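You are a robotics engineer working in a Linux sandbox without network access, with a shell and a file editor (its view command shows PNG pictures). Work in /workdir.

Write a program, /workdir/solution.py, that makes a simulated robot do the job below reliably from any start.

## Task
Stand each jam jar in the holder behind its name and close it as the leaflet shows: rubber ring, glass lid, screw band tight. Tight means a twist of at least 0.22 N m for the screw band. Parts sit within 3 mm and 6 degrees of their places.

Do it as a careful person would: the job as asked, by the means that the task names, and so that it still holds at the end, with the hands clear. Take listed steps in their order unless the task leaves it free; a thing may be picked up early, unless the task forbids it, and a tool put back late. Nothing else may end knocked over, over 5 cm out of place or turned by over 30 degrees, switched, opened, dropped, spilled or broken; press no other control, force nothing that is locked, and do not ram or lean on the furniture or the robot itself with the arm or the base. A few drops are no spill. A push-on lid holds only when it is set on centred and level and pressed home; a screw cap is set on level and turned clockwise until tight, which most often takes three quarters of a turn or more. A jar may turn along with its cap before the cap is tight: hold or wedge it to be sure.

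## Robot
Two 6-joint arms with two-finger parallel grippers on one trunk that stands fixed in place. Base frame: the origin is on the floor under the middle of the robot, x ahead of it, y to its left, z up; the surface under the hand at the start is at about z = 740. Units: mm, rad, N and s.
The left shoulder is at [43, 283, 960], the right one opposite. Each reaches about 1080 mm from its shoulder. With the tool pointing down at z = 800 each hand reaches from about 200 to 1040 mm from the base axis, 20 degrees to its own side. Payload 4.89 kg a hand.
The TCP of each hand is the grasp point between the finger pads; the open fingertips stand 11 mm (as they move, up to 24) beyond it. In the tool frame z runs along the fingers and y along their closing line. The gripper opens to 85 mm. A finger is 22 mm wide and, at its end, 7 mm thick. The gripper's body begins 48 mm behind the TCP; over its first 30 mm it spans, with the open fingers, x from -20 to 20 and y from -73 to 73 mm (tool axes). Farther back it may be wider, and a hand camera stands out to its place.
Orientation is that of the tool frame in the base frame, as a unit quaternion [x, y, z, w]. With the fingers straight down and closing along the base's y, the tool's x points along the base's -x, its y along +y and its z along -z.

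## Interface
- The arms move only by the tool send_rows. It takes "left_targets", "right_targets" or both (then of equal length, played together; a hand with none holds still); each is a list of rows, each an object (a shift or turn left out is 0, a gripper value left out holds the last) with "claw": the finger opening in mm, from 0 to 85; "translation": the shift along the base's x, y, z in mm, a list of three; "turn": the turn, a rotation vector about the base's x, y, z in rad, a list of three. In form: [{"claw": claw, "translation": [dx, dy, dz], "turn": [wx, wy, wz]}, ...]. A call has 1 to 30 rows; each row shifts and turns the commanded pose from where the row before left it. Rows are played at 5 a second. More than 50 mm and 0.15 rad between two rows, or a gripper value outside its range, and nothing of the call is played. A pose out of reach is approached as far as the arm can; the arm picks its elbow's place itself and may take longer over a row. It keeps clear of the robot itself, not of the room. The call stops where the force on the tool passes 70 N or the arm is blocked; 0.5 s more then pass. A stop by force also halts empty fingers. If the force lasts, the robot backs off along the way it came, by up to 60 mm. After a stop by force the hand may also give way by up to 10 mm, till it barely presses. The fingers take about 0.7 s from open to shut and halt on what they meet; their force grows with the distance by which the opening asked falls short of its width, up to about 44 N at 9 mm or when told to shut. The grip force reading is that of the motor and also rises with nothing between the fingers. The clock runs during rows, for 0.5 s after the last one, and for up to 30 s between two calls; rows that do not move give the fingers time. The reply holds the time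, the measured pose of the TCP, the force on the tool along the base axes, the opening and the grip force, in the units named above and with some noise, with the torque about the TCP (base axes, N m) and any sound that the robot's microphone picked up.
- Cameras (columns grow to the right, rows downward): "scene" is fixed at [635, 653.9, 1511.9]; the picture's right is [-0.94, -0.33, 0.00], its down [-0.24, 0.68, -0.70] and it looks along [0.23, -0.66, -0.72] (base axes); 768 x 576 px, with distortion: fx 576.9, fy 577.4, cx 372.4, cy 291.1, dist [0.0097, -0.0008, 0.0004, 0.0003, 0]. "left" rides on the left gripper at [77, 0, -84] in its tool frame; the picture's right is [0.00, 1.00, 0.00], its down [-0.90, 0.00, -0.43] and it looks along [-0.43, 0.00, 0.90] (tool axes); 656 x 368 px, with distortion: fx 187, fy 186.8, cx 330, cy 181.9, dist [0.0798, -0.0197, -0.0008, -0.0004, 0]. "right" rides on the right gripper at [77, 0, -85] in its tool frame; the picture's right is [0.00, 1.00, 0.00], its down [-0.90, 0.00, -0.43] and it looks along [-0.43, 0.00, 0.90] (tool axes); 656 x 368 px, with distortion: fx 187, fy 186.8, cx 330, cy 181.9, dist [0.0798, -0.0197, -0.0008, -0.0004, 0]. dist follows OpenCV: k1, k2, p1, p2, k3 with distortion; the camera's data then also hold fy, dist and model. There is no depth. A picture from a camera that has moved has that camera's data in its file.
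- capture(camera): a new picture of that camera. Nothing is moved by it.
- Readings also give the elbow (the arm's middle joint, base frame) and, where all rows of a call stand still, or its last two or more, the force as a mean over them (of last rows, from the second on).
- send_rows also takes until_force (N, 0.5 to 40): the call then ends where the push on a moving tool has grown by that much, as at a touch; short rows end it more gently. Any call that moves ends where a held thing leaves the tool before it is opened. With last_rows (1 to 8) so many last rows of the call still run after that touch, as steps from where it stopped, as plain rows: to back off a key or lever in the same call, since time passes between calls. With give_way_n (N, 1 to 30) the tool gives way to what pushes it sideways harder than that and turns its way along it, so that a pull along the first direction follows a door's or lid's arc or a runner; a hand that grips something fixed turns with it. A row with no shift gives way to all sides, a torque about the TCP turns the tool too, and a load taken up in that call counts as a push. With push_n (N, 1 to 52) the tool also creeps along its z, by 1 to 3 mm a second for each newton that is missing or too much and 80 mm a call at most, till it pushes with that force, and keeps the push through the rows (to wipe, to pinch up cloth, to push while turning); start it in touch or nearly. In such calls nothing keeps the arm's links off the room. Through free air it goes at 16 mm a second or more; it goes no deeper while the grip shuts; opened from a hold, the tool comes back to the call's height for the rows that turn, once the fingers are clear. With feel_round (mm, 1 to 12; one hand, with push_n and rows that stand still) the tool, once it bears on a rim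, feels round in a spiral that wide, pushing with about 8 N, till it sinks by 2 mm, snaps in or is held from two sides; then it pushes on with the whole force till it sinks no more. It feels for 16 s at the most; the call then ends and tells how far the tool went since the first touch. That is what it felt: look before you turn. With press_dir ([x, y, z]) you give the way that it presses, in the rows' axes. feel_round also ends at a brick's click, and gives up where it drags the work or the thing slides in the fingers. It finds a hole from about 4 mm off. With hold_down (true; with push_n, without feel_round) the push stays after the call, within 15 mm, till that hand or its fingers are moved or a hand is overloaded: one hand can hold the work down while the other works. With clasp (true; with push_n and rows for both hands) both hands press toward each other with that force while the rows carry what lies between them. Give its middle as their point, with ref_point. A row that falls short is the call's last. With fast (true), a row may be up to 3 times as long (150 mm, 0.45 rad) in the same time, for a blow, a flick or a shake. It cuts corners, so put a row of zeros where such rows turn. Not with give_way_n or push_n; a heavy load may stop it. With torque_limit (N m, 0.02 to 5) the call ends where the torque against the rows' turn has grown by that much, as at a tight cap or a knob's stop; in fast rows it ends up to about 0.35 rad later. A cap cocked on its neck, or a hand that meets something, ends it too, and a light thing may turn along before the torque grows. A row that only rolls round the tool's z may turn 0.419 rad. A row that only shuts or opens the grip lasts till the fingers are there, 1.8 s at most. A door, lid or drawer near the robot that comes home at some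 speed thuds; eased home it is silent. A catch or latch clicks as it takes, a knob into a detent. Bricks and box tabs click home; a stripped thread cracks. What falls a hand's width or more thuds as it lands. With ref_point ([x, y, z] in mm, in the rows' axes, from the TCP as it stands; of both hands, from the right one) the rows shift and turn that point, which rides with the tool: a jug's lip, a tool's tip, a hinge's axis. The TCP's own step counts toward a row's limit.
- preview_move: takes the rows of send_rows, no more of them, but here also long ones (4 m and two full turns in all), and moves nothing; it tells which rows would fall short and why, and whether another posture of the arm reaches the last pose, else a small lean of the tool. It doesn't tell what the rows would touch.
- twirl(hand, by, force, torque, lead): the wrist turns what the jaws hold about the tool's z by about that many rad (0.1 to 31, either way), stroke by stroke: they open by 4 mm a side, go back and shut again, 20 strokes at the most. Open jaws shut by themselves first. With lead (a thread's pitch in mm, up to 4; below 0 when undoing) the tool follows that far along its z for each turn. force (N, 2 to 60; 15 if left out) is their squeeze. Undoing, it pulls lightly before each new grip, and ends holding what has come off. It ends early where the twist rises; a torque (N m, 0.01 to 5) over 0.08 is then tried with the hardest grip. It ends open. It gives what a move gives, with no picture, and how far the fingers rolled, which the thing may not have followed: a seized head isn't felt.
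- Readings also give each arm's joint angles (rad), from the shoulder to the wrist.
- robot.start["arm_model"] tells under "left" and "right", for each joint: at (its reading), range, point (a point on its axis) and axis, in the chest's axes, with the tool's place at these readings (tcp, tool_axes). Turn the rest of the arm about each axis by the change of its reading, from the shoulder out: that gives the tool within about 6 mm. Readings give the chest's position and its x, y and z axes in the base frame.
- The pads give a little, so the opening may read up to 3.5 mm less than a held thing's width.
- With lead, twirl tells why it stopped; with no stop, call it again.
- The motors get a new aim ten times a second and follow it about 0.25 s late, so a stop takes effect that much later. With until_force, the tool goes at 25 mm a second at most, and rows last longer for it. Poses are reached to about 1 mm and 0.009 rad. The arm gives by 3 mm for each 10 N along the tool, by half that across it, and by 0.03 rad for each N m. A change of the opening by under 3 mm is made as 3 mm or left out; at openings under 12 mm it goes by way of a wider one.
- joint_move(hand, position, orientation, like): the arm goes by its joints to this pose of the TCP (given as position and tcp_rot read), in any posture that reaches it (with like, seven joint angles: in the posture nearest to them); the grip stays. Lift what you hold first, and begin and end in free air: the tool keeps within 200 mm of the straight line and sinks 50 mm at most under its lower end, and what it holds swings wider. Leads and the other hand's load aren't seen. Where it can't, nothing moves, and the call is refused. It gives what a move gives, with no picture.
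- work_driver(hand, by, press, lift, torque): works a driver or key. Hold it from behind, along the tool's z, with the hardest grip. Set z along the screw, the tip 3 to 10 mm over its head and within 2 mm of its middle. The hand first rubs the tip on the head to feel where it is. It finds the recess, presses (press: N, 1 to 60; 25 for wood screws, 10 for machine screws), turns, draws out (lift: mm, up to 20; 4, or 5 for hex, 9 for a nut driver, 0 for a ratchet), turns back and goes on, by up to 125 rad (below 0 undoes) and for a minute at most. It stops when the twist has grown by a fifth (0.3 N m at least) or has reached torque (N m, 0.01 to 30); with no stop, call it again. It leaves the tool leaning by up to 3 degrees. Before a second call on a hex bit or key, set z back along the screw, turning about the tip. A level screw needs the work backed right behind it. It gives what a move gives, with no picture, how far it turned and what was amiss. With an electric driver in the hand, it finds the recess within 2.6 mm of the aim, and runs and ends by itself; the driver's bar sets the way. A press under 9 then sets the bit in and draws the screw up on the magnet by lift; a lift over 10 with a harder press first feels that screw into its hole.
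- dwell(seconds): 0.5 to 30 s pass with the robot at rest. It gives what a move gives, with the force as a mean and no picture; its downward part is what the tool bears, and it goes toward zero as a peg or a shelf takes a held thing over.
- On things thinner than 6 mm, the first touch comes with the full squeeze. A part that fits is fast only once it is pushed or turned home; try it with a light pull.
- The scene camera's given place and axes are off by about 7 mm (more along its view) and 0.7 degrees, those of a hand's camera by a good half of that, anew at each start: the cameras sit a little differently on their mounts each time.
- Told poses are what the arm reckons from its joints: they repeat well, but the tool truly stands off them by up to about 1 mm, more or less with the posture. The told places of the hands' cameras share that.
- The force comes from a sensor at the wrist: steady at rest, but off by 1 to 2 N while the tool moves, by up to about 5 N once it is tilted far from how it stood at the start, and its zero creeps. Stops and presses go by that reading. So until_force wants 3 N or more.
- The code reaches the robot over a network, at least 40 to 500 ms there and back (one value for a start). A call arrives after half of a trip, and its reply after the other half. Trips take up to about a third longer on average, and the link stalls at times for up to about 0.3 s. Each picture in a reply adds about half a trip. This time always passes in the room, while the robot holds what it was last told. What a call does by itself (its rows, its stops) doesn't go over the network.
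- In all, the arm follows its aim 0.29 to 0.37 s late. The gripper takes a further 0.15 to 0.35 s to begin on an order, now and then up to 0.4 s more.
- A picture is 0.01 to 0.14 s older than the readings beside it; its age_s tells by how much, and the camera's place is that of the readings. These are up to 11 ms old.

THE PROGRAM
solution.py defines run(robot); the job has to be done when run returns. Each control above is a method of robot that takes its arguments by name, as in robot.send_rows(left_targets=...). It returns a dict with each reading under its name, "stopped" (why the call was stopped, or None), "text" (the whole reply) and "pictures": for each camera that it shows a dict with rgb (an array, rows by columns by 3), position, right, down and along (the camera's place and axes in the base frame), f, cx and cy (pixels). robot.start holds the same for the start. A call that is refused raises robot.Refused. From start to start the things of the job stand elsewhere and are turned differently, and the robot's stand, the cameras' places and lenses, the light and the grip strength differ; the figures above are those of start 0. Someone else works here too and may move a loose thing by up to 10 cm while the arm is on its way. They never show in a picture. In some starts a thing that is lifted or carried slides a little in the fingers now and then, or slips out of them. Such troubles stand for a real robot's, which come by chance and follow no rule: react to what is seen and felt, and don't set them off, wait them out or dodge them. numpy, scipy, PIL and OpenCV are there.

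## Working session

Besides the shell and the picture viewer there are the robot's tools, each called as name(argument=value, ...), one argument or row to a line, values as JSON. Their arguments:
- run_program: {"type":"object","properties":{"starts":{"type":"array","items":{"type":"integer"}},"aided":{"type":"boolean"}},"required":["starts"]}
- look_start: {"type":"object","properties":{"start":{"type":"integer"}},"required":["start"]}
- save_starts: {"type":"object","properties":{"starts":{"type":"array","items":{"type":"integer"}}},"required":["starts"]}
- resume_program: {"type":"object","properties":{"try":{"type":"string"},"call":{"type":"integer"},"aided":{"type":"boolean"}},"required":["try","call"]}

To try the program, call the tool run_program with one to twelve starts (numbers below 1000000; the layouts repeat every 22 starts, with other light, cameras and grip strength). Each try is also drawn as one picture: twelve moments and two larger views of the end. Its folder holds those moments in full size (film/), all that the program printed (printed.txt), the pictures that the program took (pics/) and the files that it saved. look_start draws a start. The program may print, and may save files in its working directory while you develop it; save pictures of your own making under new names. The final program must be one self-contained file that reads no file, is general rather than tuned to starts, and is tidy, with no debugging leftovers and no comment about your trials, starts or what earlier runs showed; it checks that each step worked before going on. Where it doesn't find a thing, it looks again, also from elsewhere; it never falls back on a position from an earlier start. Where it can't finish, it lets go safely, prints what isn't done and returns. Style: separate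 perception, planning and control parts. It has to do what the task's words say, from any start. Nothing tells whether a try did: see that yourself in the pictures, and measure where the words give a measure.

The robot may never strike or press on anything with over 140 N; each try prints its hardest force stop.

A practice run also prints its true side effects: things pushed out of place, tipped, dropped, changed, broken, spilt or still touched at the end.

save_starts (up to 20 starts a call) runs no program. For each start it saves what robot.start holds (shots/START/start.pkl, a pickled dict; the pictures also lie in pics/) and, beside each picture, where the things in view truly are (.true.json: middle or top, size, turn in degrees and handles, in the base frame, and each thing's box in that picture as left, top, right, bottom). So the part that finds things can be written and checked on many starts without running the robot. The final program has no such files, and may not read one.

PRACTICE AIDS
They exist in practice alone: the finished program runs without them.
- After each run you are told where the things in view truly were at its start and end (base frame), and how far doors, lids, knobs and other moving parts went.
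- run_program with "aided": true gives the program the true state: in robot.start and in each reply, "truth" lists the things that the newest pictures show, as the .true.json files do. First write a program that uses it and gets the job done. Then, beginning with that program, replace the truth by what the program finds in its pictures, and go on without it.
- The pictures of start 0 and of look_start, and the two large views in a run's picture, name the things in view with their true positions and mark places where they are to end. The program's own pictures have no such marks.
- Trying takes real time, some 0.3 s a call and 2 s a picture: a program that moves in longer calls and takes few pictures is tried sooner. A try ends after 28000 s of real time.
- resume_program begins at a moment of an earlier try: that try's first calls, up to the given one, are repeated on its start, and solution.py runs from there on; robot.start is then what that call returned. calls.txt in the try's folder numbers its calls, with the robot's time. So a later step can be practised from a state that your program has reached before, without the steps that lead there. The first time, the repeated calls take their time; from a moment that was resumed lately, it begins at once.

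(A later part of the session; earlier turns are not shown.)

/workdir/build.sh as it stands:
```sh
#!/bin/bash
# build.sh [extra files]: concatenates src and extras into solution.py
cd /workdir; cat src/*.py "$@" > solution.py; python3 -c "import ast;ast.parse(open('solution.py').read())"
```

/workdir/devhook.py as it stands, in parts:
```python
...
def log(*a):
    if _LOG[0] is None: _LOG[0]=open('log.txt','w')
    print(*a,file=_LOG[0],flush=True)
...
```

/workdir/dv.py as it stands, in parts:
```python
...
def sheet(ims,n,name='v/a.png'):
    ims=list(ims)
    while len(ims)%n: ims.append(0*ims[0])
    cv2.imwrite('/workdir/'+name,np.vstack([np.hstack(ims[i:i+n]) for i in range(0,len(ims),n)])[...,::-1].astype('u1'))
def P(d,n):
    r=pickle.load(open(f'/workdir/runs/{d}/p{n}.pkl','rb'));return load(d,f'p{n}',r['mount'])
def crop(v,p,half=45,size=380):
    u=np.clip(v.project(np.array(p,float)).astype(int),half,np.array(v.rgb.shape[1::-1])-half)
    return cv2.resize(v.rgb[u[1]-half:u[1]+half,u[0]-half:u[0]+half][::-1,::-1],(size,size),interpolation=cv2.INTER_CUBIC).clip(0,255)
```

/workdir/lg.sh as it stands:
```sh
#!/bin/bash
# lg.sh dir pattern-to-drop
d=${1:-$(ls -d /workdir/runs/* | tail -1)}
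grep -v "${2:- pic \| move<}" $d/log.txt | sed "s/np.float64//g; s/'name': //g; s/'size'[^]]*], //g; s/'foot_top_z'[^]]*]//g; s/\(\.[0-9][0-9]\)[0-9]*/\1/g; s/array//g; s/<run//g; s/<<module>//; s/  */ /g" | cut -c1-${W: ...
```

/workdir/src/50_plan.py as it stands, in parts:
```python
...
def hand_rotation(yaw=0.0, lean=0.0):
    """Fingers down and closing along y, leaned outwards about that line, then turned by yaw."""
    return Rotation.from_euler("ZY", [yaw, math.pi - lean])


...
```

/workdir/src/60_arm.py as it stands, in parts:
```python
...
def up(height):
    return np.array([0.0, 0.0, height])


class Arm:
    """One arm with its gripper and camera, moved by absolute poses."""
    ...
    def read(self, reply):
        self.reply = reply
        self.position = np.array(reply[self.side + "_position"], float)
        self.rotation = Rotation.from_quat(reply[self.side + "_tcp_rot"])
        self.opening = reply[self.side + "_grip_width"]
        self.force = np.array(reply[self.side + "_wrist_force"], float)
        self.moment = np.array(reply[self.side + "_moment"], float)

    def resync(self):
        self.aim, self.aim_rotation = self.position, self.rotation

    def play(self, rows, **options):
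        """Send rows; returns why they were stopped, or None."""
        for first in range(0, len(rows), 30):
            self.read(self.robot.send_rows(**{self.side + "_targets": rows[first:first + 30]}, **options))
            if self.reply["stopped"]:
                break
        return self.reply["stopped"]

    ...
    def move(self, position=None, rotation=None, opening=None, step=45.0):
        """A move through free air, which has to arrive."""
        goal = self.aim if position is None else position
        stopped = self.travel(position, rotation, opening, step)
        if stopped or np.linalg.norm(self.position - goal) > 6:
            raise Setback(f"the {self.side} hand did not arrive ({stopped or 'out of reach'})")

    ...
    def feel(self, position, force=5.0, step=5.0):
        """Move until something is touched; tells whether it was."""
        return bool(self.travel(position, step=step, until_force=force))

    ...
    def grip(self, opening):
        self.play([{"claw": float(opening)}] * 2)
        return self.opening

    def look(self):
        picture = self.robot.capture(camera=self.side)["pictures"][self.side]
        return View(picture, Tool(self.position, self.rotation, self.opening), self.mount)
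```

View /workdir/v/a.png

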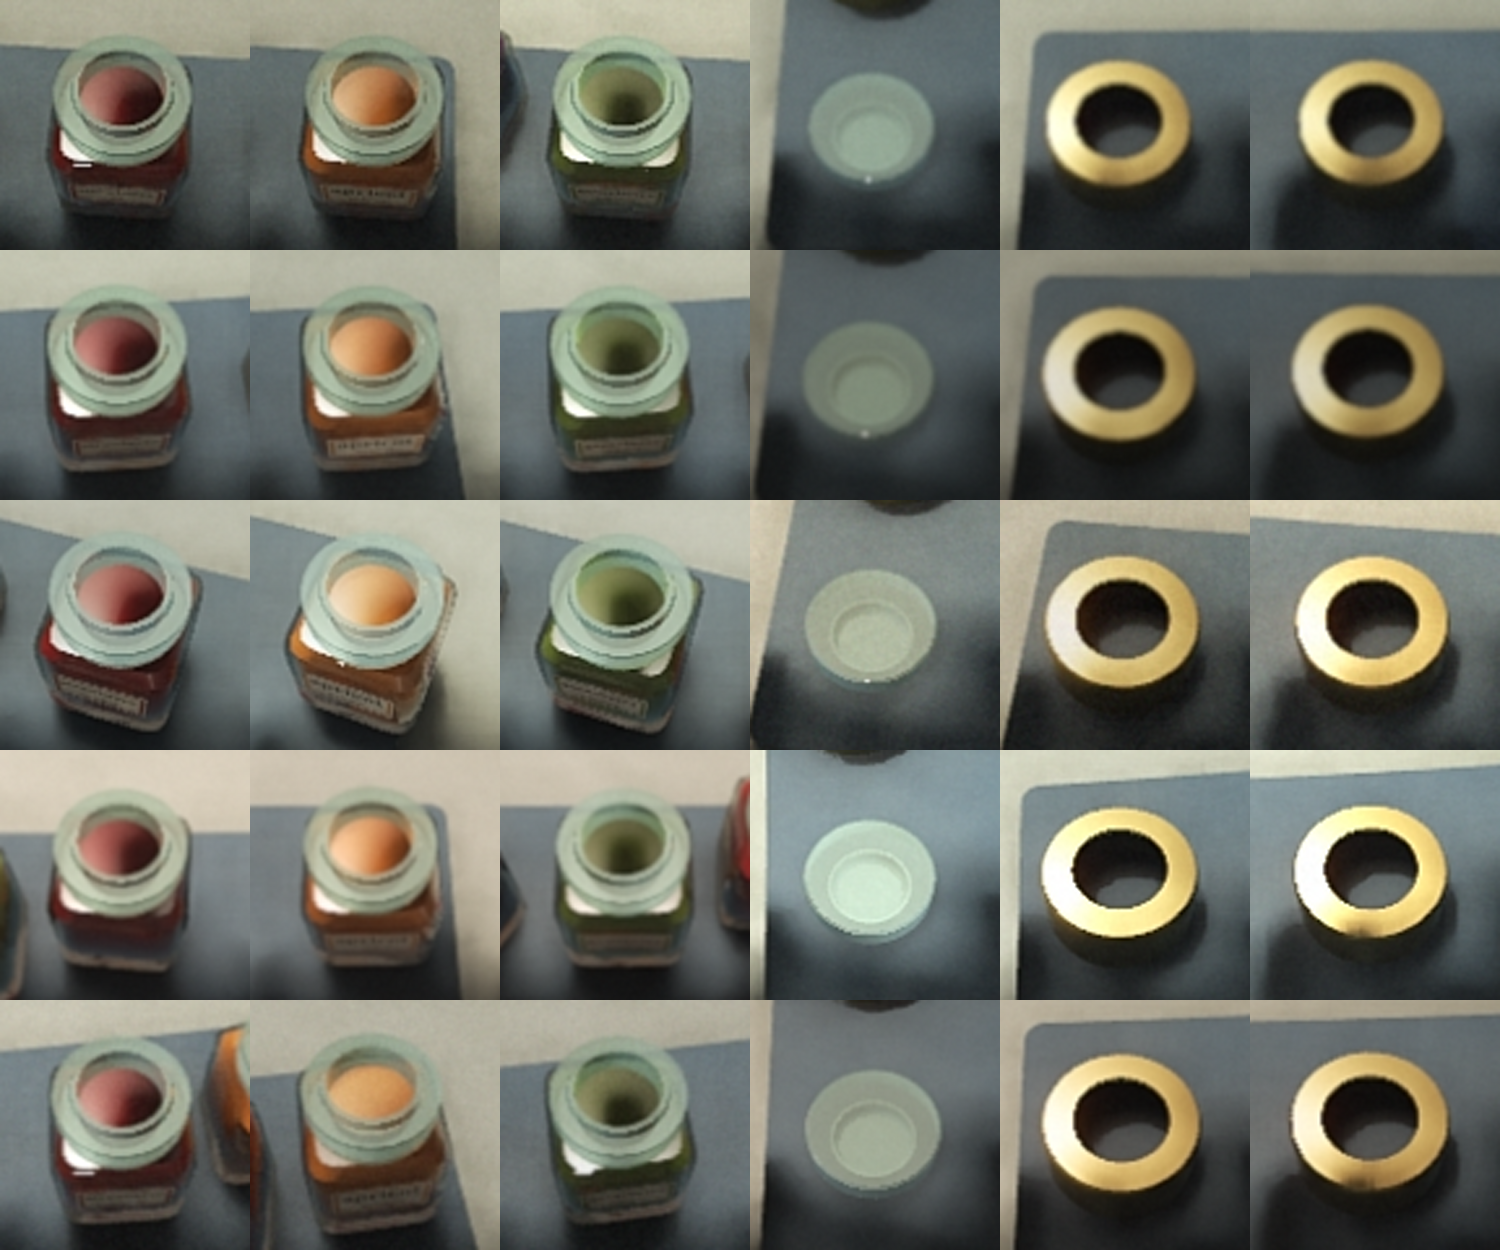

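```bash
cd /workdir && grep " pic " runs/014_start1/log.txt | cut -d' ' -f1 | tr '\n' ' '; cat > t5.py <<'E'
from dv import *
ims=[]
for d,n in (('009_start1',48),('009_start1',50),('009_start1',56),('014_start1',37),('014_start1',39),('014_start1',47),('014_start1',65),('014_start1',104),('014_start1',106),('014_start1',145),('014_start1',156),('014_start1',204)):
    try: v=P(d,n)
    except Exception as e: print(n,e);continue
    ims.append(crop(v,v.tool.position-[0,0,35],75,375))
sheet(ims,4)
E
python3 t5.py
```

```text
#2 #5 #11 #13 #21 #23 #26 #29 #37 #39 #42 #44 #47 #50 #56 #58 #60 #62 #65 #68 #75 #77 #86 #88 #91 #94 #97 #102 #104 #106 #112 #117 #120 #127 #129 #131 #140 #145 #148 #154 #156 #158 #167 #173 #176 #180 #182 #184 #186 #204 
```

View /workdir/v/a.png

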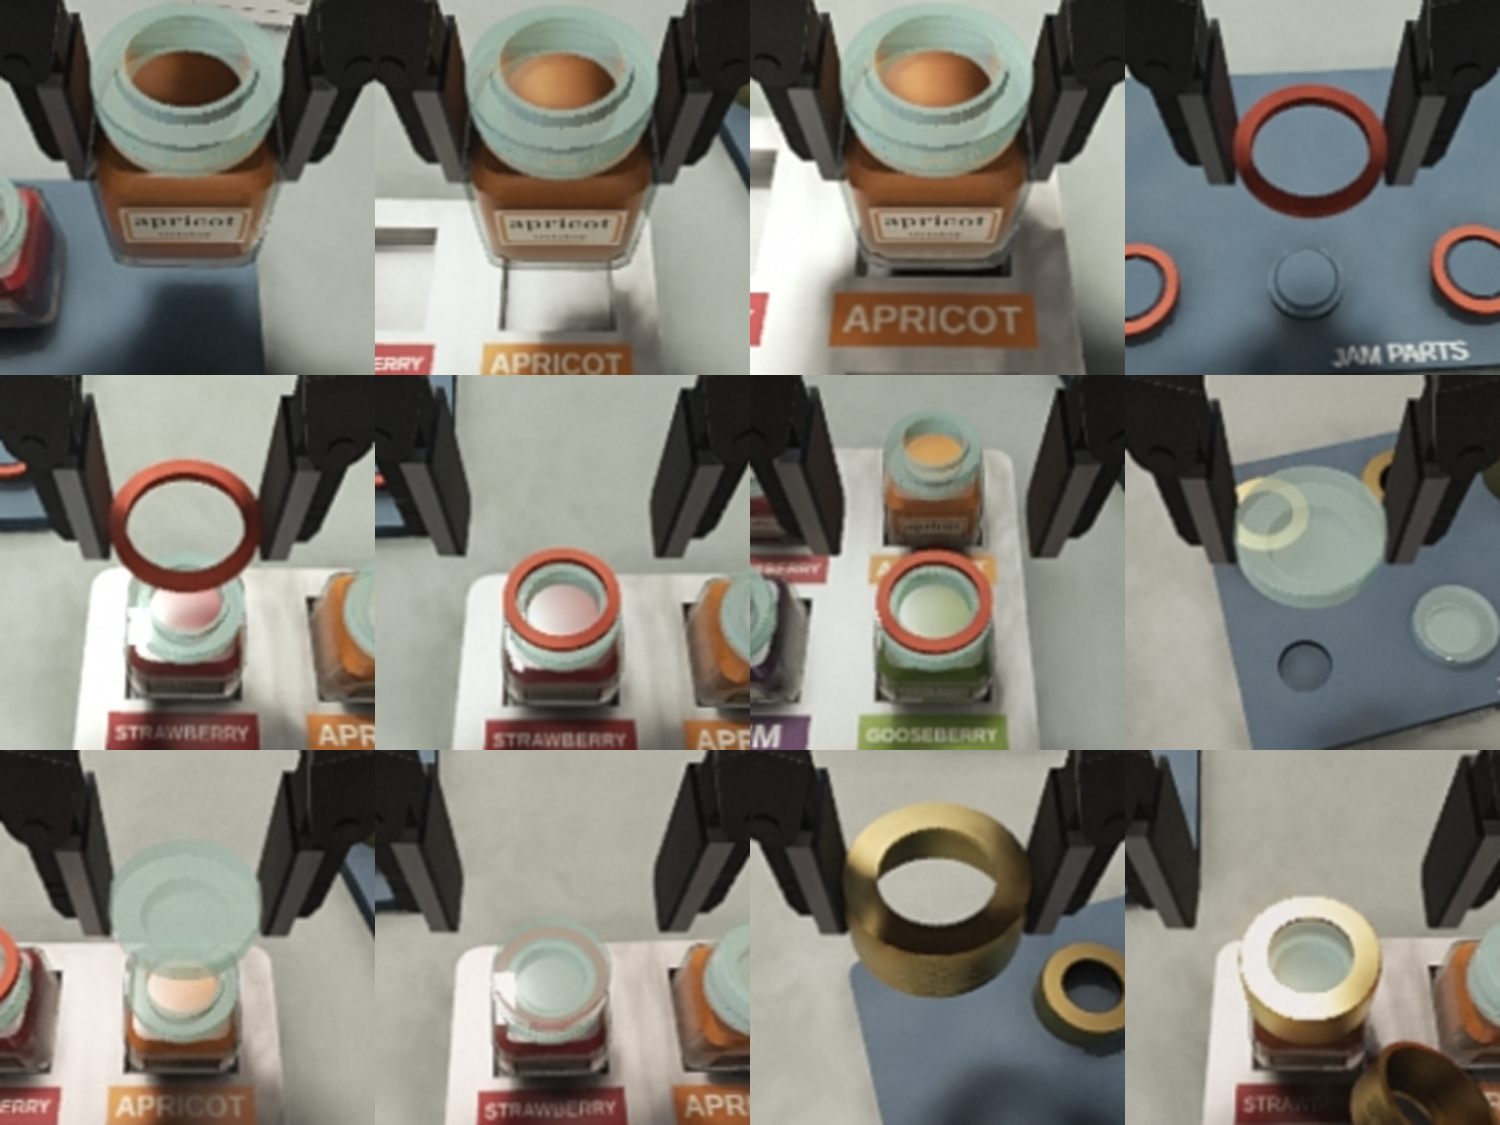

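```bash
cd /workdir && cat > exp4.py <<'E'
def T(robot,n): return [t for t in robot.truth if n in t['name']]
def rep(robot,R):
    R.look();log('=',[(t['centre'],t['yaw'],t['tilt']) for t in T(robot,'band')[1:2]+T(robot,'straw')+T(robot,'holder')+T(robot,'lid')[1:2]+T(robot,'ring')[1:2]])
def run(robot):
    R=Arm(robot,'right');p=R.position.copy()
    R.feel(p-up(16),4,2);rep(robot,R);R.grip(60);rep(robot,R)
    if MODE=='twirl':
        R.grip(42)
        for i in range(2):
            R.read(robot.twirl(hand='right',by=14,force=25,torque=.35,lead=3));R.resync();rep(robot,R)
        R.move(None,hand_rotation())
        R.grip(40);R.play([dict(turn=[0,0,-.03])]*10,torque_limit=.25);R.resync();rep(robot,R)
    else:
      for i in range(6):
        R.move(np.r_[p[:2],R.aim[2]],hand_rotation(2.0),60);R.grip(40)
        for j in range(4):
            R.play([dict(turn=[0,0,-.125])]*8,push_n=4,torque_limit=.35);R.resync()
            if R.reply['stopped']: break
        st=R.reply['stopped'];rep(robot,R)
        if st:
            R.read(robot.dwell(seconds=1))
            for tq in (.1,.1,.1):
                R.play([dict(turn=[0,0,-.02])]*10,torque_limit=tq);R.resync();rep(robot,R)
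            break
        R.grip(60)
    R.grip(62);R.move(R.position+up(45),step=15);rep(robot,R)
E
echo "MODE='rows'" > m.py; ./build.sh exp4.py m.py devhook.py
```

```text
(no output)
```

resume_program(
  try="runs/014_start1",
  call=187,
  aided=true,
)

```text
start 1: the program ran to its end; ended at 465 s after 60 calls; force stops 0; side effects: jam ring2 is still touched; picture: runs/016_start1/film.png
truly, at the start (base frame, mm): marble jar holder middle [906.0, 11.0, 755.0], turned -89.0 degrees; strawberry jam jar middle [935.0, 239.0, 783.0], turned -86.0 degrees; apricot jam jar middle [942.0, 159.0, 783.0], turned -86.0 degrees; plum jam jar middle [923.0, 398.0, 783.0], turned -86.0 degrees; gooseberry jam jar middle [929.0, 318.0, 783.0], turned -86.0 degrees; rubber ring middle [841.0, 392.0, 762.0], turned -86.0 degrees; rubber ring middle [848.0, 312.0, 762.0], turned -86.0 degrees; rubber ring middle [854.0, 232.0, 762.0], turned -86.0 degrees; rubber ring middle [860.0, 153.0, 762.0], turned -86.0 degrees; glass lid middle [795.0, -175.0, 753.0], turned -74.0 degrees; glass lid middle [816.0, -252.0, 753.0], turned -74.0 degrees; glass lid middle [838.0, -329.0, 753.0], turned -74.0 degrees; glass lid middle [860.0, -406.0, 753.0], turned -74.0 degrees; screw band middle [874.0, -153.0, 762.0], turned -164.0 degrees; screw band middle [895.0, -230.0, 762.0], turned -164.0 degrees; screw band middle [917.0, -307.0, 762.0], turned -164.0 degrees
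truly, at the end (base frame, mm): marble jar holder middle [687.0, 11.0, 755.0], turned -90.0 degrees; strawberry jam jar middle [738.0, 52.0, 783.0], turned -90.0 degrees; apricot jam jar middle [737.0, -30.0, 783.0], turned -89.0 degrees; plum jam jar middle [657.0, 52.0, 783.0], turned -90.0 degrees; gooseberry jam jar middle [657.0, -30.0, 783.0], turned -89.0 degrees; rubber ring middle [841.0, 392.0, 762.0], turned -85.0 degrees; rubber ring middle [740.0, 52.0, 815.0], turned -86.0 degrees; rubber ring middle [860.0, 153.0, 762.0], turned -86.0 degrees; glass lid middle [795.0, -175.0, 753.0], turned -74.0 degrees; glass lid middle [816.0, -252.0, 753.0], turned -74.0 degrees; glass lid middle [838.0, -329.0, 753.0], turned -74.0 degrees; glass lid middle [860.0, -406.0, 753.0], turned -74.0 degrees; screw band middle [874.0, -153.0, 762.0], turned -164.0 degrees; screw band middle [895.0, -230.0, 762.0], turned -164.0 degrees; screw band middle [917.0, -307.0, 762.0], turned -164.0 degrees; screw band middle [939.0, -384.0, 762.0], turned -164.0 degrees
```

```bash
cd /workdir && W=300 ./lg.sh "" " pic "; echo "MODE='twirl'" > m.py; ./build.sh exp4.py m.py devhook.py
```

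```text
#1 t330.7 r feel [559.8, -399.0, 934.1] [-0.1, -0.1, 0.0] F [-0.3, -0.3, 0.3] Mz -0.01 w 85.1 0.0 
= [([895.0, -230.0, 762.0], -164.0, 0), ([738.0, 52.0, 783.0], -90.0, 0), ([687.0, 11.0, 755.0], -90.0, 0), ([816.0, -252.0, 753.0], -74.0, 0), ([740.0, 52.0, 815.0], -86.0, 4)]
#3 t333.0 r grip [559.8, -398.9, 934.2] [-0.1, -0.1, 0.0] F [0.1, -0.4, 0.3] Mz 0.01 w 60.4 0.0 
= [([895.0, -230.0, 762.0], -164.0, 0), ([738.0, 52.0, 783.0], -90.0, 0), ([687.0, 11.0, 755.0], -90.0, 0), ([816.0, -252.0, 753.0], -74.0, 0), ([740.0, 52.0, 815.0], -86.0, 4)]
#5 t337.8 r move [560.0, -399.0, 934.3] [114.7, -0.2, 0.1] F [-0.3, -0.3, 0.2] Mz 0.0 w 60.4 0.1 
#6 t339.4 r grip [560.0, -399.0, 934.3] [114.5, -0.2, 0.1] F [-0.2, -0.2, 0.3] Mz -0.01 w 40.5 0.0 
#7 t341.9 r run [559.9, -398.9, 924.1] [57.5, -0.1, 0.1] F [0.0, -0.3, -0.1] Mz -0.01 w 40.5 0.1 
#8 t344.4 r run [560.0, -398.9, 913.0] [0.0, 0.0, 0.0] F [-0.3, 0.0, 0.2] Mz 0.0 w 40.5 0.0 
#9 t346.8 r run [560.1, -398.8, 902.0] [-57.4, 0.0, 0.0] F [0.2, 0.1, 0.1] Mz -0.01 w 40.5 0.1 
#10 t349.3 r run [559.8, -398.9, 891.6] [-114.4, 0.1, -0.2] F [-0.1, -0.4, 0.3] Mz -0.01 w 40.5 0.1 
= [([895.0, -230.0, 762.0], -164.0, 0), ([738.0, 52.0, 783.0], -90.0, 0), ([687.0, 11.0, 755.0], -90.0, 0), ([816.0, -252.0, 753.0], -74.0, 0), ([740.0, 52.0, 815.0], -86.0, 4)]
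#12 t351.4 r grip [559.8, -398.9, 891.7] [-114.3, 0.1, -0.2] F [-0.1, -0.3, 0.3] Mz -0.01 w 60.4 0.1 
#13 t358.3 r move [559.9, -398.9, 891.7] [114.7, -0.0, 0.2] F [-0.3, -0.6, 0.2] Mz 0.0 w 60.4 0.1 
#14 t359.4 r move [559.9, -399.0, 891.8] [114.5, 0.0, 0.0] F [-0.3, -0.7, 0.2] Mz 0.01 w 60.4 0.1 
#15 t361.1 r grip [559.8, -398.9, 891.7] [114.5, -0.0, 0.2] F [0.1, -0.4, 0.4] Mz 0.01 w 40.5 0.2 
#16 t363.5 r run [559.9, -399.1, 882.1] [57.2, 0.0, 0.2] F [0.1, -0.5, 0.0] Mz 0.0 w 40.5 0.0 
#17 t366.0 r run [559.6, -398.5, 873.4] [0.2, 0.0, 0.0] F [-0.7, -0.3, 0.5] Mz 0.01 w 40.5 0.1 
#18 t368.5 r run [559.6, -398.5, 864.7] [-57.2, -0.2, 0.1] F [0.2, -0.2, 0.6] Mz -0.01 w 40.5 0.2 
#19 t371.0 r run [560.0, -398.6, 855.4] [-114.7, -0.2, 0.1] F [0.3, -0.6, 0.5] Mz -0.01 w 40.5 0.1 
= [([895.0, -230.0, 762.0], -164.0, 0), ([738.0, 52.0, 783.0], -90.0, 0), ([687.0, 11.0, 755.0], -90.0, 0), ([816.0, -252.0, 753.0], -74.0, 0), ([740.0, 52.0, 815.0], -86.0, 4)]
#21 t373.1 r grip [560.0, -398.6, 855.5] [-114.5, -0.2, 0.1] F [-0.2, -0.3, 0.4] Mz 0.0 w 60.4 0.0 
#22 t380.1 r move [560.0, -398.9, 855.7] [114.7, 0.0, 0.3] F [-0.3, -0.3, 0.5] Mz -0.02 w 60.4 0.1 
#23 t381.1 r move [560.0, -398.9, 855.7] [114.7, 0.0, 0.3] F [-0.1, -0.3, 0.2] Mz -0.02 w 60.4 0.0 
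#24 t382.8 r grip [560.0, -398.9, 855.7] [114.7, 0.0, 0.3] F [-0.3, -0.7, 0.2] Mz -0.03 w 40.5 0.1 
#25 t385.3 r run [560.1, -399.2, 846.8] [57.5, -0.1, 0.2] F [-0.1, -0.4, 0.7] Mz -0.01 w 40.5 0.1 
#26 t387.8 r run [559.7, -398.9, 836.4] [0.3, -0.0, 0.2] F [-0.1, 0.1, 0.4] Mz -0.01 w 40.5 0.1 
#27 t390.3 r run [559.8, -398.9, 826.2] [-57.2, 0.1, 0.2] F [-0.4, -0.4, 1.0] Mz 0.01 w 40.5 0.1 
#28 t392.8 r run [559.8, -399.0, 817.7] [-114.3, 0.1, 0.1] F [0.3, 0.1, 1.0] Mz 0.0 w 40.5 0.1 
= [([895.0, -230.0, 762.0], -164.0, 0), ([738.0, 52.0, 783.0], -90.0, 0), ([687.0, 11.0, 755.0], -90.0, 0), ([816.0, -252.0, 753.0], -74.0, 0), ([740.0, 52.0, 815.0], -86.0, 4)]
#30 t394.9 r grip [559.7, -399.0, 817.7] [-114.1, 0.2, -0.0] F [0.2, -0.1, 0.7] Mz 0.01 w 60.4 0.0 
#31 t401.7 r move [559.6, -399.0, 817.7] [114.6, 0.1, 0.4] F [0.3, -0.3, 0.5] Mz 0.01 w 60.4 0.1 
#32 t402.8 r move [559.6, -399.0, 817.7] [114.5, 0.1, 0.4] F [0.2, -0.4, 0.2] Mz 0.01 w 60.4 0.0 
#33 t404.5 r grip [559.6, -399.0, 817.7] [114.5, 0.1, 0.4] F [0.1, -0.4, 0.0] Mz 0.0 w 40.5 0.1 
#34 t407.0 r run [559.9, -398.9, 810.1] [57.4, 0.1, 0.3] F [-0.4, -0.2, 1.0] Mz 0.0 w 40.5 0.1 
#35 t409.5 r run [559.9, -399.1, 801.1] [0.0, 0.1, 0.3] F [0.1, -0.7, 0.4] Mz -0.01 w 40.5 0.1 
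#36 t411.9 r run [559.5, -398.9, 791.4] [-57.2, 0.2, 0.1] F [-0.5, -0.5, 0.3] Mz 0.01 w 40.5 0.1 
#37 t414.4 r run [559.6, -399.0, 783.7] [-114.5, 0.2, 0.1] F [0.0, -0.5, 0.8] Mz -0.01 w 40.5 0.0 
= [([895.0, -230.0, 762.0], -164.0, 0), ([738.0, 52.0, 783.0], -90.0, 0), ([687.0, 11.0, 755.0], -90.0, 0), ([816.0, -252.0, 753.0], -74.0, 0), ([740.0, 52.0, 815.0], -86.0, 4)]
#39 t416.8 r grip [559.6, -399.0, 783.6] [-114.4, 0.2, 0.1] F [0.1, -0.7, 0.9] Mz 0.0 w 60.4 0.1 
#40 t423.7 r move [559.4, -398.9, 783.7] [114.7, -0.1, 0.2] F [-0.4, -0.2, 0.8] Mz -0.01 w 60.4 0.1 
#41 t424.7 r move [559.4, -398.9, 783.7] [114.7, -0.1, 0.2] F [-0.5, -0.2, 0.7] Mz -0.01 w 60.4 0.1 
#42 t426.5 r grip [559.4, -398.9, 783.7] [114.7, -0.1, 0.2] F [-0.6, -0.3, 0.5] Mz -0.02 w 40.5 0.0 
#43 t428.9 r run [559.2, -398.7, 775.9] [57.1, -0.1, 0.2] F [-0.1, -0.5, 0.3] Mz -0.01 w 40.5 0.1 
#44 t431.4 r run [559.5, -398.9, 766.3] [-0.1, -0.1, 0.2] F [-0.3, -0.8, 0.5] Mz 0.0 w 40.5 0.1 
#45 t433.9 r run [559.4, -397.7, 761.9] [-57.0, -0.1, 0.3] F [-2.2, 1.1, 5.0] Mz 0.05 w 40.5 0.3 
#46 t436.4 r run [559.5, -398.1, 762.1] [-114.7, -0.0, 0.3] F [-0.3, 0.7, 3.8] Mz 0.05 w 40.5 0.1 
= [([895.0, -230.0, 762.0], -164.0, 0), ([738.0, 52.0, 783.0], -90.0, 0), ([687.0, 11.0, 755.0], -90.0, 0), ([816.0, -252.0, 753.0], -74.0, 0), ([740.0, 52.0, 815.0], -86.0, 4)]
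#48 t438.6 r grip [559.5, -398.1, 761.0] [-114.7, -0.0, 0.3] F [-0.3, -0.6, 0.7] Mz 0.0 w 60.4 0.1 
#49 t445.5 r move [559.9, -398.6, 761.3] [114.9, 0.0, -0.2] F [-0.4, -0.7, 0.1] Mz 0.01 w 60.4 0.1 
#50 t446.6 r move [559.9, -398.6, 761.3] [114.7, -0.1, -0.1] F [-0.2, -0.6, 0.1] Mz 0.0 w 60.4 0.1 
#51 t448.3 r grip [560.0, -398.6, 761.8] [114.7, 0.0, -0.2] F [0.2, 0.0, 1.5] Mz 0.0 w 40.9 0.9 
#52 t450.8 r run [560.0, -398.8, 761.8] [57.5, -0.1, -0.5] F [0.4, 0.3, 2.8] Mz 0.04 w 40.5 0.4 
#53 t453.6 r run [559.2, -398.3, 762.2] [0.0, 0.0, -0.2] F [-2.5, -1.3, 3.6] Mz 0.06 w 40.5 0.3 
#54 t456.1 r run [559.4, -398.1, 762.0] [-57.1, 0.1, -0.1] F [-1.4, 0.5, 3.6] Mz 0.04 w 40.5 0.3 
#55 t458.7 r run [560.0, -398.0, 762.4] [-114.2, -0.2, -0.1] F [-0.3, 2.1, 4.3] Mz 0.07 w 40.5 0.4 
= [([895.0, -230.0, 762.0], -164.0, 0), ([738.0, 52.0, 783.0], -90.0, 0), ([687.0, 11.0, 755.0], -90.0, 0), ([816.0, -252.0, 753.0], -74.0, 0), ([740.0, 52.0, 815.0], -86.0, 4)]
#57 t461.0 r grip [559.6, -398.7, 761.1] [-114.5, -0.2, -0.1] F [-0.4, -1.0, 0.7] Mz 0.0 w 60.4 0.0 
#58 t462.3 r grip [559.6, -398.7, 761.1] [-114.5, -0.2, -0.1] F [-0.2, -0.7, 0.6] Mz 0.0 w 60.4 0.1 
#59 t464.2 r move [558.8, -399.2, 804.9] [-114.5, -0.2, -0.1] F [-0.7, -0.6, 0.5] Mz -0.01 w 60.4 0.0 
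= [([895.0, -230.0, 762.0], -164.0, 0), ([738.0, 52.0, 783.0], -90.0, 0), ([687.0, 11.0, 755.0], -90.0, 0), ([816.0, -252.0, 753.0], -74.0, 0), ([740.0, 52.0, 815.0], -86.0, 4)]
```

resume_program(
  try="runs/014_start1",
  call=187,
  aided=true,
)

```text
start 1: the program ran to its end; ended at 352 s after 16 calls; force stops 0; side effects: jam ring2 is still touched; picture: runs/017_start1/film.png
truly, at the start (base frame, mm): marble jar holder middle [906.0, 11.0, 755.0], turned -89.0 degrees; strawberry jam jar middle [935.0, 239.0, 783.0], turned -86.0 degrees; apricot jam jar middle [942.0, 159.0, 783.0], turned -86.0 degrees; plum jam jar middle [923.0, 398.0, 783.0], turned -86.0 degrees; gooseberry jam jar middle [929.0, 318.0, 783.0], turned -86.0 degrees; rubber ring middle [841.0, 392.0, 762.0], turned -86.0 degrees; rubber ring middle [848.0, 312.0, 762.0], turned -86.0 degrees; rubber ring middle [854.0, 232.0, 762.0], turned -86.0 degrees; rubber ring middle [860.0, 153.0, 762.0], turned -86.0 degrees; glass lid middle [795.0, -175.0, 753.0], turned -74.0 degrees; glass lid middle [816.0, -252.0, 753.0], turned -74.0 degrees; glass lid middle [838.0, -329.0, 753.0], turned -74.0 degrees; glass lid middle [860.0, -406.0, 753.0], turned -74.0 degrees; screw band middle [874.0, -153.0, 762.0], turned -164.0 degrees; screw band middle [895.0, -230.0, 762.0], turned -164.0 degrees; screw band middle [917.0, -307.0, 762.0], turned -164.0 degrees
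truly, at the end (base frame, mm): marble jar holder middle [687.0, 11.0, 755.0], turned -90.0 degrees; strawberry jam jar middle [738.0, 52.0, 783.0], turned -90.0 degrees; apricot jam jar middle [737.0, -30.0, 783.0], turned -89.0 degrees; plum jam jar middle [657.0, 52.0, 783.0], turned -90.0 degrees; gooseberry jam jar middle [657.0, -30.0, 783.0], turned -89.0 degrees; rubber ring middle [841.0, 392.0, 762.0], turned -85.0 degrees; rubber ring middle [740.0, 52.0, 815.0], turned -86.0 degrees; rubber ring middle [658.0, -31.0, 821.0], turned -86.0 degrees; rubber ring middle [860.0, 153.0, 762.0], turned -86.0 degrees; glass lid middle [795.0, -175.0, 753.0], turned -74.0 degrees; glass lid middle [816.0, -252.0, 753.0], turned -74.0 degrees; glass lid middle [838.0, -329.0, 753.0], turned -74.0 degrees; glass lid middle [860.0, -406.0, 753.0], turned -74.0 degrees; screw band middle [874.0, -153.0, 762.0], turned -164.0 degrees; screw band middle [895.0, -230.0, 762.0], turned -164.0 degrees; screw band middle [917.0, -307.0, 762.0], turned -164.0 degrees
```

```bash
cd /workdir && W=300 ./lg.sh "" " pic "
```

```text
#1 t330.7 r feel [559.7, -398.9, 934.4] [-0.1, -0.1, 0.0] F [-0.3, -0.1, 0.5] Mz -0.01 w 85.1 0.0 
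= [([895.0, -230.0, 762.0], -164.0, 0), ([738.0, 52.0, 783.0], -90.0, 0), ([687.0, 11.0, 755.0], -90.0, 0), ([816.0, -252.0, 753.0], -74.0, 0), ([740.0, 52.0, 815.0], -86.0, 4)]
#3 t333.0 r grip [559.7, -398.9, 934.5] [-0.1, -0.1, 0.0] F [0.2, -0.4, 0.4] Mz 0.01 w 60.4 0.0 
= [([895.0, -230.0, 762.0], -164.0, 0), ([738.0, 52.0, 783.0], -90.0, 0), ([687.0, 11.0, 755.0], -90.0, 0), ([816.0, -252.0, 753.0], -74.0, 0), ([740.0, 52.0, 815.0], -86.0, 4)]
#5 t335.1 r grip [559.7, -398.9, 934.5] [-0.1, -0.1, 0.0] F [-0.4, 0.0, 0.5] Mz 0.0 w 42.4 0.0 
#6 t338.1 r run [559.7, -398.9, 934.5] [-0.1, -0.1, 0.0] F [0.0, -0.2, 0.4] Mz 0.0 w 0.0 23.7 fingers rolled: 0.0 strokes: 0 stopped: the jaws are shut, and hold nothing
= [([895.0, -230.0, 762.0], -164.0, 0), ([738.0, 52.0, 783.0], -90.0, 0), ([687.0, 11.0, 755.0], -90.0, 0), ([816.0, -252.0, 753.0], -74.0, 0), ([740.0, 52.0, 815.0], -86.0, 4)]
#8 t340.9 r run [559.7, -398.9, 934.5] [-0.1, -0.1, 0.0] F [-0.1, 0.0, 0.2] Mz 0.0 w 0.0 24.0 fingers rolled: 0.0 strokes: 0 stopped: the jaws are shut, and hold nothing
= [([895.0, -230.0, 762.0], -164.0, 0), ([738.0, 52.0, 783.0], -90.0, 0), ([687.0, 11.0, 755.0], -90.0, 0), ([816.0, -252.0, 753.0], -74.0, 0), ([740.0, 52.0, 815.0], -86.0, 4)]
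#10 t342.6 r move [559.7, -398.9, 934.5] [-0.1, -0.1, 0.0] F [-0.1, -0.1, 0.6] Mz 0.0 w 0.0 23.7 
#11 t344.5 r grip [559.7, -398.9, 934.5] [-0.1, -0.1, 0.0] F [-0.1, -0.3, 0.3] Mz 0.0 w 40.1 0.0 
#12 t347.4 r run [559.8, -399.0, 933.9] [-17.0, -0.1, 0.0] F [-0.2, -0.3, 0.0] Mz 0.0 w 40.1 0.1 
= [([895.0, -230.0, 762.0], -164.0, 0), ([738.0, 52.0, 783.0], -90.0, 0), ([687.0, 11.0, 755.0], -90.0, 0), ([816.0, -252.0, 753.0], -74.0, 0), ([740.0, 52.0, 815.0], -86.0, 4)]
#14 t349.5 r grip [559.8, -399.1, 934.2] [-16.9, -0.1, 0.0] F [0.1, -0.3, 0.2] Mz -0.01 w 61.9 0.1 
#15 t351.5 r move [559.5, -398.9, 979.1] [-16.9, -0.1, 0.0] F [-0.6, -0.5, 0.0] Mz -0.02 w 61.9 0.1 
= [([895.0, -230.0, 762.0], -164.0, 0), ([738.0, 52.0, 783.0], -90.0, 0), ([687.0, 11.0, 755.0], -90.0, 0), ([816.0, -252.0, 753.0], -74.0, 0), ([740.0, 52.0, 815.0], -86.0, 4)]
```

```bash
cd /workdir && sed -n '313,318p' runs/014_start1/calls.txt | cut -c1-200; echo "MODE='rows'" > m.py; ./build.sh exp4.py m.py devhook.py
```

```text
313 568.3 s send_rows
314 568.6 s capture
315 571.6 s send_rows
316 572.9 s send_rows
317 574.2 s send_rows
318 575.5 s send_rows
```

resume_program(
  try="runs/014_start1",
  call=315,
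  aided=true,
)

```text
start 1: the program ran to its end; ended at 646 s after 38 calls; force stops 0; side effects: none; picture: runs/018_start1/film.png
truly, at the start (base frame, mm): marble jar holder middle [906.0, 11.0, 755.0], turned -89.0 degrees; strawberry jam jar middle [935.0, 239.0, 783.0], turned -86.0 degrees; apricot jam jar middle [942.0, 159.0, 783.0], turned -86.0 degrees; plum jam jar middle [923.0, 398.0, 783.0], turned -86.0 degrees; gooseberry jam jar middle [929.0, 318.0, 783.0], turned -86.0 degrees; rubber ring middle [841.0, 392.0, 762.0], turned -86.0 degrees; rubber ring middle [848.0, 312.0, 762.0], turned -86.0 degrees; rubber ring middle [854.0, 232.0, 762.0], turned -86.0 degrees; rubber ring middle [860.0, 153.0, 762.0], turned -86.0 degrees; glass lid middle [795.0, -175.0, 753.0], turned -74.0 degrees; glass lid middle [816.0, -252.0, 753.0], turned -74.0 degrees; glass lid middle [838.0, -329.0, 753.0], turned -74.0 degrees; glass lid middle [860.0, -406.0, 753.0], turned -74.0 degrees; screw band middle [874.0, -153.0, 762.0], turned -164.0 degrees; screw band middle [895.0, -230.0, 762.0], turned -164.0 degrees; screw band middle [917.0, -307.0, 762.0], turned -164.0 degrees
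truly, at the end (base frame, mm): marble jar holder middle [687.0, 11.0, 755.0], turned -90.0 degrees; strawberry jam jar middle [737.0, 52.0, 783.0], turned -92.0 degrees; apricot jam jar middle [738.0, -30.0, 783.0], turned -90.0 degrees; plum jam jar middle [656.0, 52.0, 783.0], turned -90.0 degrees; gooseberry jam jar middle [657.0, -30.0, 783.0], turned -89.0 degrees; rubber ring middle [841.0, 392.0, 762.0], turned -85.0 degrees; rubber ring middle [737.0, 52.0, 814.0], turned -94.0 degrees; rubber ring middle [658.0, -30.0, 815.0], turned -86.0 degrees; rubber ring middle [860.0, 152.0, 762.0], turned -85.0 degrees; glass lid middle [738.0, -30.0, 816.0], turned -98.0 degrees; glass lid middle [736.0, 53.0, 817.0], turned -79.0 degrees; glass lid middle [838.0, -329.0, 753.0], turned -74.0 degrees; glass lid middle [860.0, -406.0, 753.0], turned -74.0 degrees; screw band middle [691.0, 12.0, 792.0], turned 59.0 degrees; screw band middle [737.0, 52.0, 815.0], turned -69.0 degrees; screw band middle [917.0, -307.0, 762.0], turned -164.0 degrees
```

```bash
cd /workdir && W=260 ./lg.sh "" " pic \| move"; echo "MODE='twirl'" > m.py; ./build.sh exp4.py m.py devhook.py
```

```text
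#1 t573.6 r feel [736.1, 52.5, 842.0] [0.1, -0.1, -0.1] F [-0.4, -0.9, 1.5] Mz 0.0 w 48.8 20.5 stopped in row 6 (right hand): TOUCH
= [([736.0, 52.0, 826.0], -164.0, 0), ([737.0, 52.0, 783.0], -89.0, 0), ([687.0, 11.0, 755.0], -90.0, 0), ([736.0, 52.0, 817.0], -75.0, 0), ([738.0, 51.0, 814.0], -89.0, 0)]
#3 t575.8 r grip [736.2, 52.4, 842.0] [-0.5, -0.1, -0.1] F [0.2, -0.7, 0.7] Mz 0.01 w 60.0 0.0 
= [([736.0, 52.0, 822.0], -164.0, 9), ([737.0, 52.0, 783.0], -89.0, 0), ([687.0, 11.0, 755.0], -90.0, 0), ([736.0, 52.0, 817.0], -75.0, 0), ([738.0, 51.0, 814.0], -89.0, 0)]
#6 t582.2 r grip [736.2, 52.3, 841.8] [114.2, 0.1, -0.1] F [0.4, -1.0, 0.7] Mz -0.01 w 50.4 27.5 
#7 t584.7 r run [736.3, 52.1, 840.0] [56.9, 0.1, 0.2] F [1.7, -2.0, 4.5] Mz 0.02 w 49.2 25.2 
#8 t587.2 r run [736.3, 52.9, 839.0] [-0.3, 0.0, 0.7] F [2.7, 0.7, 2.7] Mz 0.04 w 49.2 24.9 
#9 t589.9 r run [737.1, 53.4, 838.2] [-57.7, 0.3, 0.8] F [2.7, 0.1, 4.6] Mz 0.03 w 49.2 24.3 
#10 t592.4 r run [737.2, 52.3, 837.8] [-115.1, 0.3, 0.8] F [3.1, -0.9, 4.7] Mz 0.04 w 49.2 24.6 
= [([737.0, 52.0, 819.0], -39.0, 1), ([737.0, 52.0, 784.0], -91.0, 1), ([687.0, 11.0, 755.0], -90.0, 0), ([737.0, 52.0, 817.0], -78.0, 1), ([737.0, 51.0, 814.0], -92.0, 1)]
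#12 t594.9 r grip [737.0, 52.3, 837.8] [-115.2, 0.2, 0.8] F [0.4, -0.8, 0.4] Mz 0.0 w 60.4 0.0 
#15 t604.5 r grip [736.3, 52.7, 836.3] [114.9, -0.2, -0.7] F [1.0, -0.4, 1.0] Mz 0.01 w 50.4 27.2 
#16 t607.0 r run [736.7, 52.7, 835.9] [57.6, -0.3, -0.7] F [2.8, 0.8, 3.5] Mz 0.02 w 50.4 26.5 
#17 t609.5 r run [736.6, 52.2, 835.4] [0.3, -0.5, -0.6] F [3.2, 1.3, 3.8] Mz 0.06 w 50.4 26.6 
#18 t612.0 r run [736.5, 52.1, 834.9] [-57.1, -0.3, -0.3] F [1.9, -2.7, 3.7] Mz 0.04 w 50.4 26.9 
#19 t614.5 r run [736.3, 52.2, 834.3] [-114.3, -0.2, -0.5] F [1.0, -2.1, 3.7] Mz 0.06 w 50.4 26.6 
= [([737.0, 53.0, 817.0], 92.0, 0), ([737.0, 53.0, 783.0], -92.0, 0), ([687.0, 11.0, 755.0], -90.0, 0), ([736.0, 53.0, 817.0], -78.0, 0), ([737.0, 52.0, 814.0], -93.0, 0)]
#21 t616.6 r grip [736.0, 52.4, 833.7] [-114.3, -0.2, -0.5] F [-0.1, -0.8, 0.7] Mz 0.0 w 60.4 0.1 
#24 t626.4 r grip [736.3, 52.6, 833.5] [114.5, 0.2, -0.3] F [1.1, -0.3, 0.8] Mz 0.01 w 50.0 25.7 
#25 t628.9 r run [736.6, 52.6, 832.8] [57.3, 0.1, -0.1] F [1.0, -1.1, 4.7] Mz 0.03 w 50.0 26.0 
#26 t631.4 r run [736.8, 52.4, 832.3] [-0.3, 0.0, 0.1] F [2.6, 0.6, 2.5] Mz -0.02 w 50.0 25.8 
#27 t633.9 r run [735.8, 53.4, 831.5] [-50.9, -0.1, 0.0] F [0.1, -0.9, 1.1] Mz -0.04 w 48.8 29.7 stopped in row 8 (right hand): the torque grew by the amount asked; the commanded pose is now the measured one
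= [([737.0, 52.0, 815.0], -65.0, 0), ([737.0, 52.0, 783.0], -89.0, 0), ([687.0, 11.0, 755.0], -90.0, 0), ([736.0, 53.0, 817.0], -75.0, 0), ([737.0, 52.0, 814.0], -90.0, 0)]
#29 t636.1 l run [559.1, 399.3, 949.9] [-0.1, -0.1, 0.0] F [-0.2, -0.1, 1.2] Mz 0.0 w 52.1 0.0 
#30 t637.9 r run [736.2, 53.5, 831.5] [-54.6, -0.1, 0.1] F [0.5, -0.9, 0.5] Mz 0.03 w 48.8 29.0 stopped in row 6 (right hand): the torque grew by the amount asked; the commanded pose is now the measured one
= [([737.0, 52.0, 815.0], -69.0, 0), ([737.0, 52.0, 783.0], -92.0, 0), ([687.0, 11.0, 755.0], -90.0, 0), ([736.0, 53.0, 817.0], -79.0, 0), ([737.0, 52.0, 814.0], -94.0, 0)]
#32 t639.4 r run [736.2, 53.5, 831.5] [-54.6, -0.1, 0.1] F [0.7, -1.1, 0.9] Mz 0.02 w 48.8 28.8 stopped in row 2 (right hand): the torque grew by the amount asked; the commanded pose is now the measured one
= [([737.0, 52.0, 815.0], -69.0, 0), ([737.0, 52.0, 783.0], -92.0, 0), ([687.0, 11.0, 755.0], -90.0, 0), ([736.0, 53.0, 817.0], -79.0, 0), ([737.0, 52.0, 814.0], -94.0, 0)]
#34 t641.0 r run [736.2, 53.5, 831.5] [-54.6, -0.1, 0.1] F [1.1, -1.2, 0.7] Mz 0.03 w 48.8 28.9 stopped in row 2 (right hand): the torque grew by the amount asked; the commanded pose is now the measured one
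= [([737.0, 52.0, 815.0], -69.0, 0), ([737.0, 52.0, 783.0], -92.0, 0), ([687.0, 11.0, 755.0], -90.0, 0), ([736.0, 53.0, 817.0], -79.0, 0), ([737.0, 52.0, 814.0], -94.0, 0)]
#36 t643.1 r grip [736.2, 53.5, 831.5] [-54.7, -0.1, 0.1] F [1.1, -1.2, 0.6] Mz 0.0 w 61.9 0.1 
= [([737.0, 52.0, 815.0], -69.0, 0), ([737.0, 52.0, 783.0], -92.0, 0), ([687.0, 11.0, 755.0], -90.0, 0), ([736.0, 53.0, 817.0], -79.0, 0), ([737.0, 52.0, 814.0], -94.0, 0)]
```

resume_program(
  try="runs/014_start1",
  call=315,
  aided=true,
)

```text
start 1: the program ran to its end; ended at 667 s after 16 calls; force stops 0; side effects: none; picture: runs/019_start1/film.png
truly, at the start (base frame, mm): marble jar holder middle [906.0, 11.0, 755.0], turned -89.0 degrees; strawberry jam jar middle [935.0, 239.0, 783.0], turned -86.0 degrees; apricot jam jar middle [942.0, 159.0, 783.0], turned -86.0 degrees; plum jam jar middle [923.0, 398.0, 783.0], turned -86.0 degrees; gooseberry jam jar middle [929.0, 318.0, 783.0], turned -86.0 degrees; rubber ring middle [841.0, 392.0, 762.0], turned -86.0 degrees; rubber ring middle [848.0, 312.0, 762.0], turned -86.0 degrees; rubber ring middle [854.0, 232.0, 762.0], turned -86.0 degrees; rubber ring middle [860.0, 153.0, 762.0], turned -86.0 degrees; glass lid middle [795.0, -175.0, 753.0], turned -74.0 degrees; glass lid middle [816.0, -252.0, 753.0], turned -74.0 degrees; glass lid middle [838.0, -329.0, 753.0], turned -74.0 degrees; glass lid middle [860.0, -406.0, 753.0], turned -74.0 degrees; screw band middle [874.0, -153.0, 762.0], turned -164.0 degrees; screw band middle [895.0, -230.0, 762.0], turned -164.0 degrees; screw band middle [917.0, -307.0, 762.0], turned -164.0 degrees
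truly, at the end (base frame, mm): marble jar holder middle [687.0, 11.0, 755.0], turned -90.0 degrees; strawberry jam jar middle [737.0, 52.0, 783.0], turned -91.0 degrees; apricot jam jar middle [738.0, -30.0, 783.0], turned -90.0 degrees; plum jam jar middle [656.0, 52.0, 783.0], turned -90.0 degrees; gooseberry jam jar middle [657.0, -30.0, 783.0], turned -89.0 degrees; rubber ring middle [841.0, 392.0, 762.0], turned -85.0 degrees; rubber ring middle [738.0, 52.0, 814.0], turned -95.0 degrees; rubber ring middle [658.0, -30.0, 815.0], turned -86.0 degrees; rubber ring middle [860.0, 152.0, 762.0], turned -85.0 degrees; glass lid middle [738.0, -30.0, 816.0], turned -98.0 degrees; glass lid middle [737.0, 52.0, 817.0], turned -85.0 degrees; glass lid middle [838.0, -329.0, 753.0], turned -74.0 degrees; glass lid middle [860.0, -406.0, 753.0], turned -74.0 degrees; screw band middle [691.0, 12.0, 792.0], turned 59.0 degrees; screw band middle [737.0, 52.0, 815.0], turned -133.0 degrees; screw band middle [917.0, -307.0, 762.0], turned -164.0 degrees
```

```bash
cd /workdir && W=300 ./lg.sh "" " pic "
```

```text
#1 t573.6 r feel [736.1, 52.5, 842.0] [0.1, -0.1, -0.1] F [-0.4, -0.9, 1.5] Mz 0.0 w 48.8 20.5 stopped in row 6 (right hand): TOUCH
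= [([736.0, 52.0, 826.0], -164.0, 0), ([737.0, 52.0, 783.0], -89.0, 0), ([687.0, 11.0, 755.0], -90.0, 0), ([736.0, 52.0, 817.0], -75.0, 0), ([738.0, 51.0, 814.0], -89.0, 0)]
#3 t575.8 r grip [736.2, 52.4, 842.0] [-0.5, -0.1, -0.1] F [0.2, -0.7, 0.7] Mz 0.01 w 60.0 0.0 
= [([736.0, 52.0, 822.0], -164.0, 9), ([737.0, 52.0, 783.0], -89.0, 0), ([687.0, 11.0, 755.0], -90.0, 0), ([736.0, 52.0, 817.0], -75.0, 0), ([738.0, 51.0, 814.0], -89.0, 0)]
#5 t578.5 r grip [736.2, 52.5, 842.1] [-0.5, -0.1, -0.1] F [0.1, -0.9, 0.7] Mz 0.01 w 49.2 23.3 
#6 t642.5 r run [736.7, 52.5, 837.2] [30.9, -0.1, 0.1] F [0.2, -0.9, 0.9] Mz -0.01 w 73.2 0.0 fingers rolled: 11.81 strokes: 7 stopped: the twist at the wrist rose to the torque asked for
= [([737.0, 53.0, 815.0], -131.0, 0), ([737.0, 53.0, 783.0], -90.0, 0), ([687.0, 11.0, 755.0], -90.0, 0), ([737.0, 52.0, 817.0], -83.0, 0), ([737.0, 52.0, 814.0], -93.0, 0)]
#8 t656.7 r run [736.8, 52.5, 837.3] [21.4, -0.2, 0.1] F [0.8, -1.1, 0.5] Mz 0.01 w 73.2 0.0 fingers rolled: 0.10 strokes: 2 stopped: the twist at the wrist rose to the torque asked for
= [([737.0, 52.0, 815.0], -131.0, 0), ([737.0, 52.0, 783.0], -89.0, 0), ([687.0, 11.0, 755.0], -90.0, 0), ([737.0, 52.0, 817.0], -83.0, 0), ([737.0, 52.0, 814.0], -93.0, 0)]
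#10 t659.0 r move [736.8, 52.5, 837.2] [-0.0, -0.2, 0.1] F [0.5, -0.9, 0.3] Mz 0.01 w 73.2 0.1 
#11 t661.1 r grip [736.8, 52.5, 837.3] [0.1, -0.2, -0.0] F [0.5, -0.8, 0.5] Mz 0.01 w 50.0 25.8 
#12 t662.6 r run [736.7, 52.5, 837.3] [-3.4, -0.2, 0.0] F [0.1, -0.8, 0.6] Mz -0.03 w 50.0 26.5 stopped in row 4 (right hand): the torque grew by the amount asked; the commanded pose is now the measured one
= [([737.0, 52.0, 815.0], -133.0, 0), ([737.0, 52.0, 783.0], -91.0, 0), ([687.0, 11.0, 755.0], -90.0, 0), ([737.0, 52.0, 817.0], -85.0, 0), ([738.0, 52.0, 814.0], -95.0, 0)]
#14 t664.9 r grip [736.7, 52.5, 837.3] [-3.3, -0.2, 0.0] F [0.2, -1.0, 0.5] Mz 0.01 w 61.9 0.1 
#15 t666.8 r move [736.4, 52.5, 882.4] [-3.3, -0.2, 0.0] F [0.4, -1.2, 0.5] Mz 0.0 w 61.9 0.1 
= [([737.0, 52.0, 815.0], -133.0, 0), ([737.0, 52.0, 783.0], -91.0, 0), ([687.0, 11.0, 755.0], -90.0, 0), ([737.0, 52.0, 817.0], -85.0, 0), ([738.0, 52.0, 814.0], -95.0, 0)]
```

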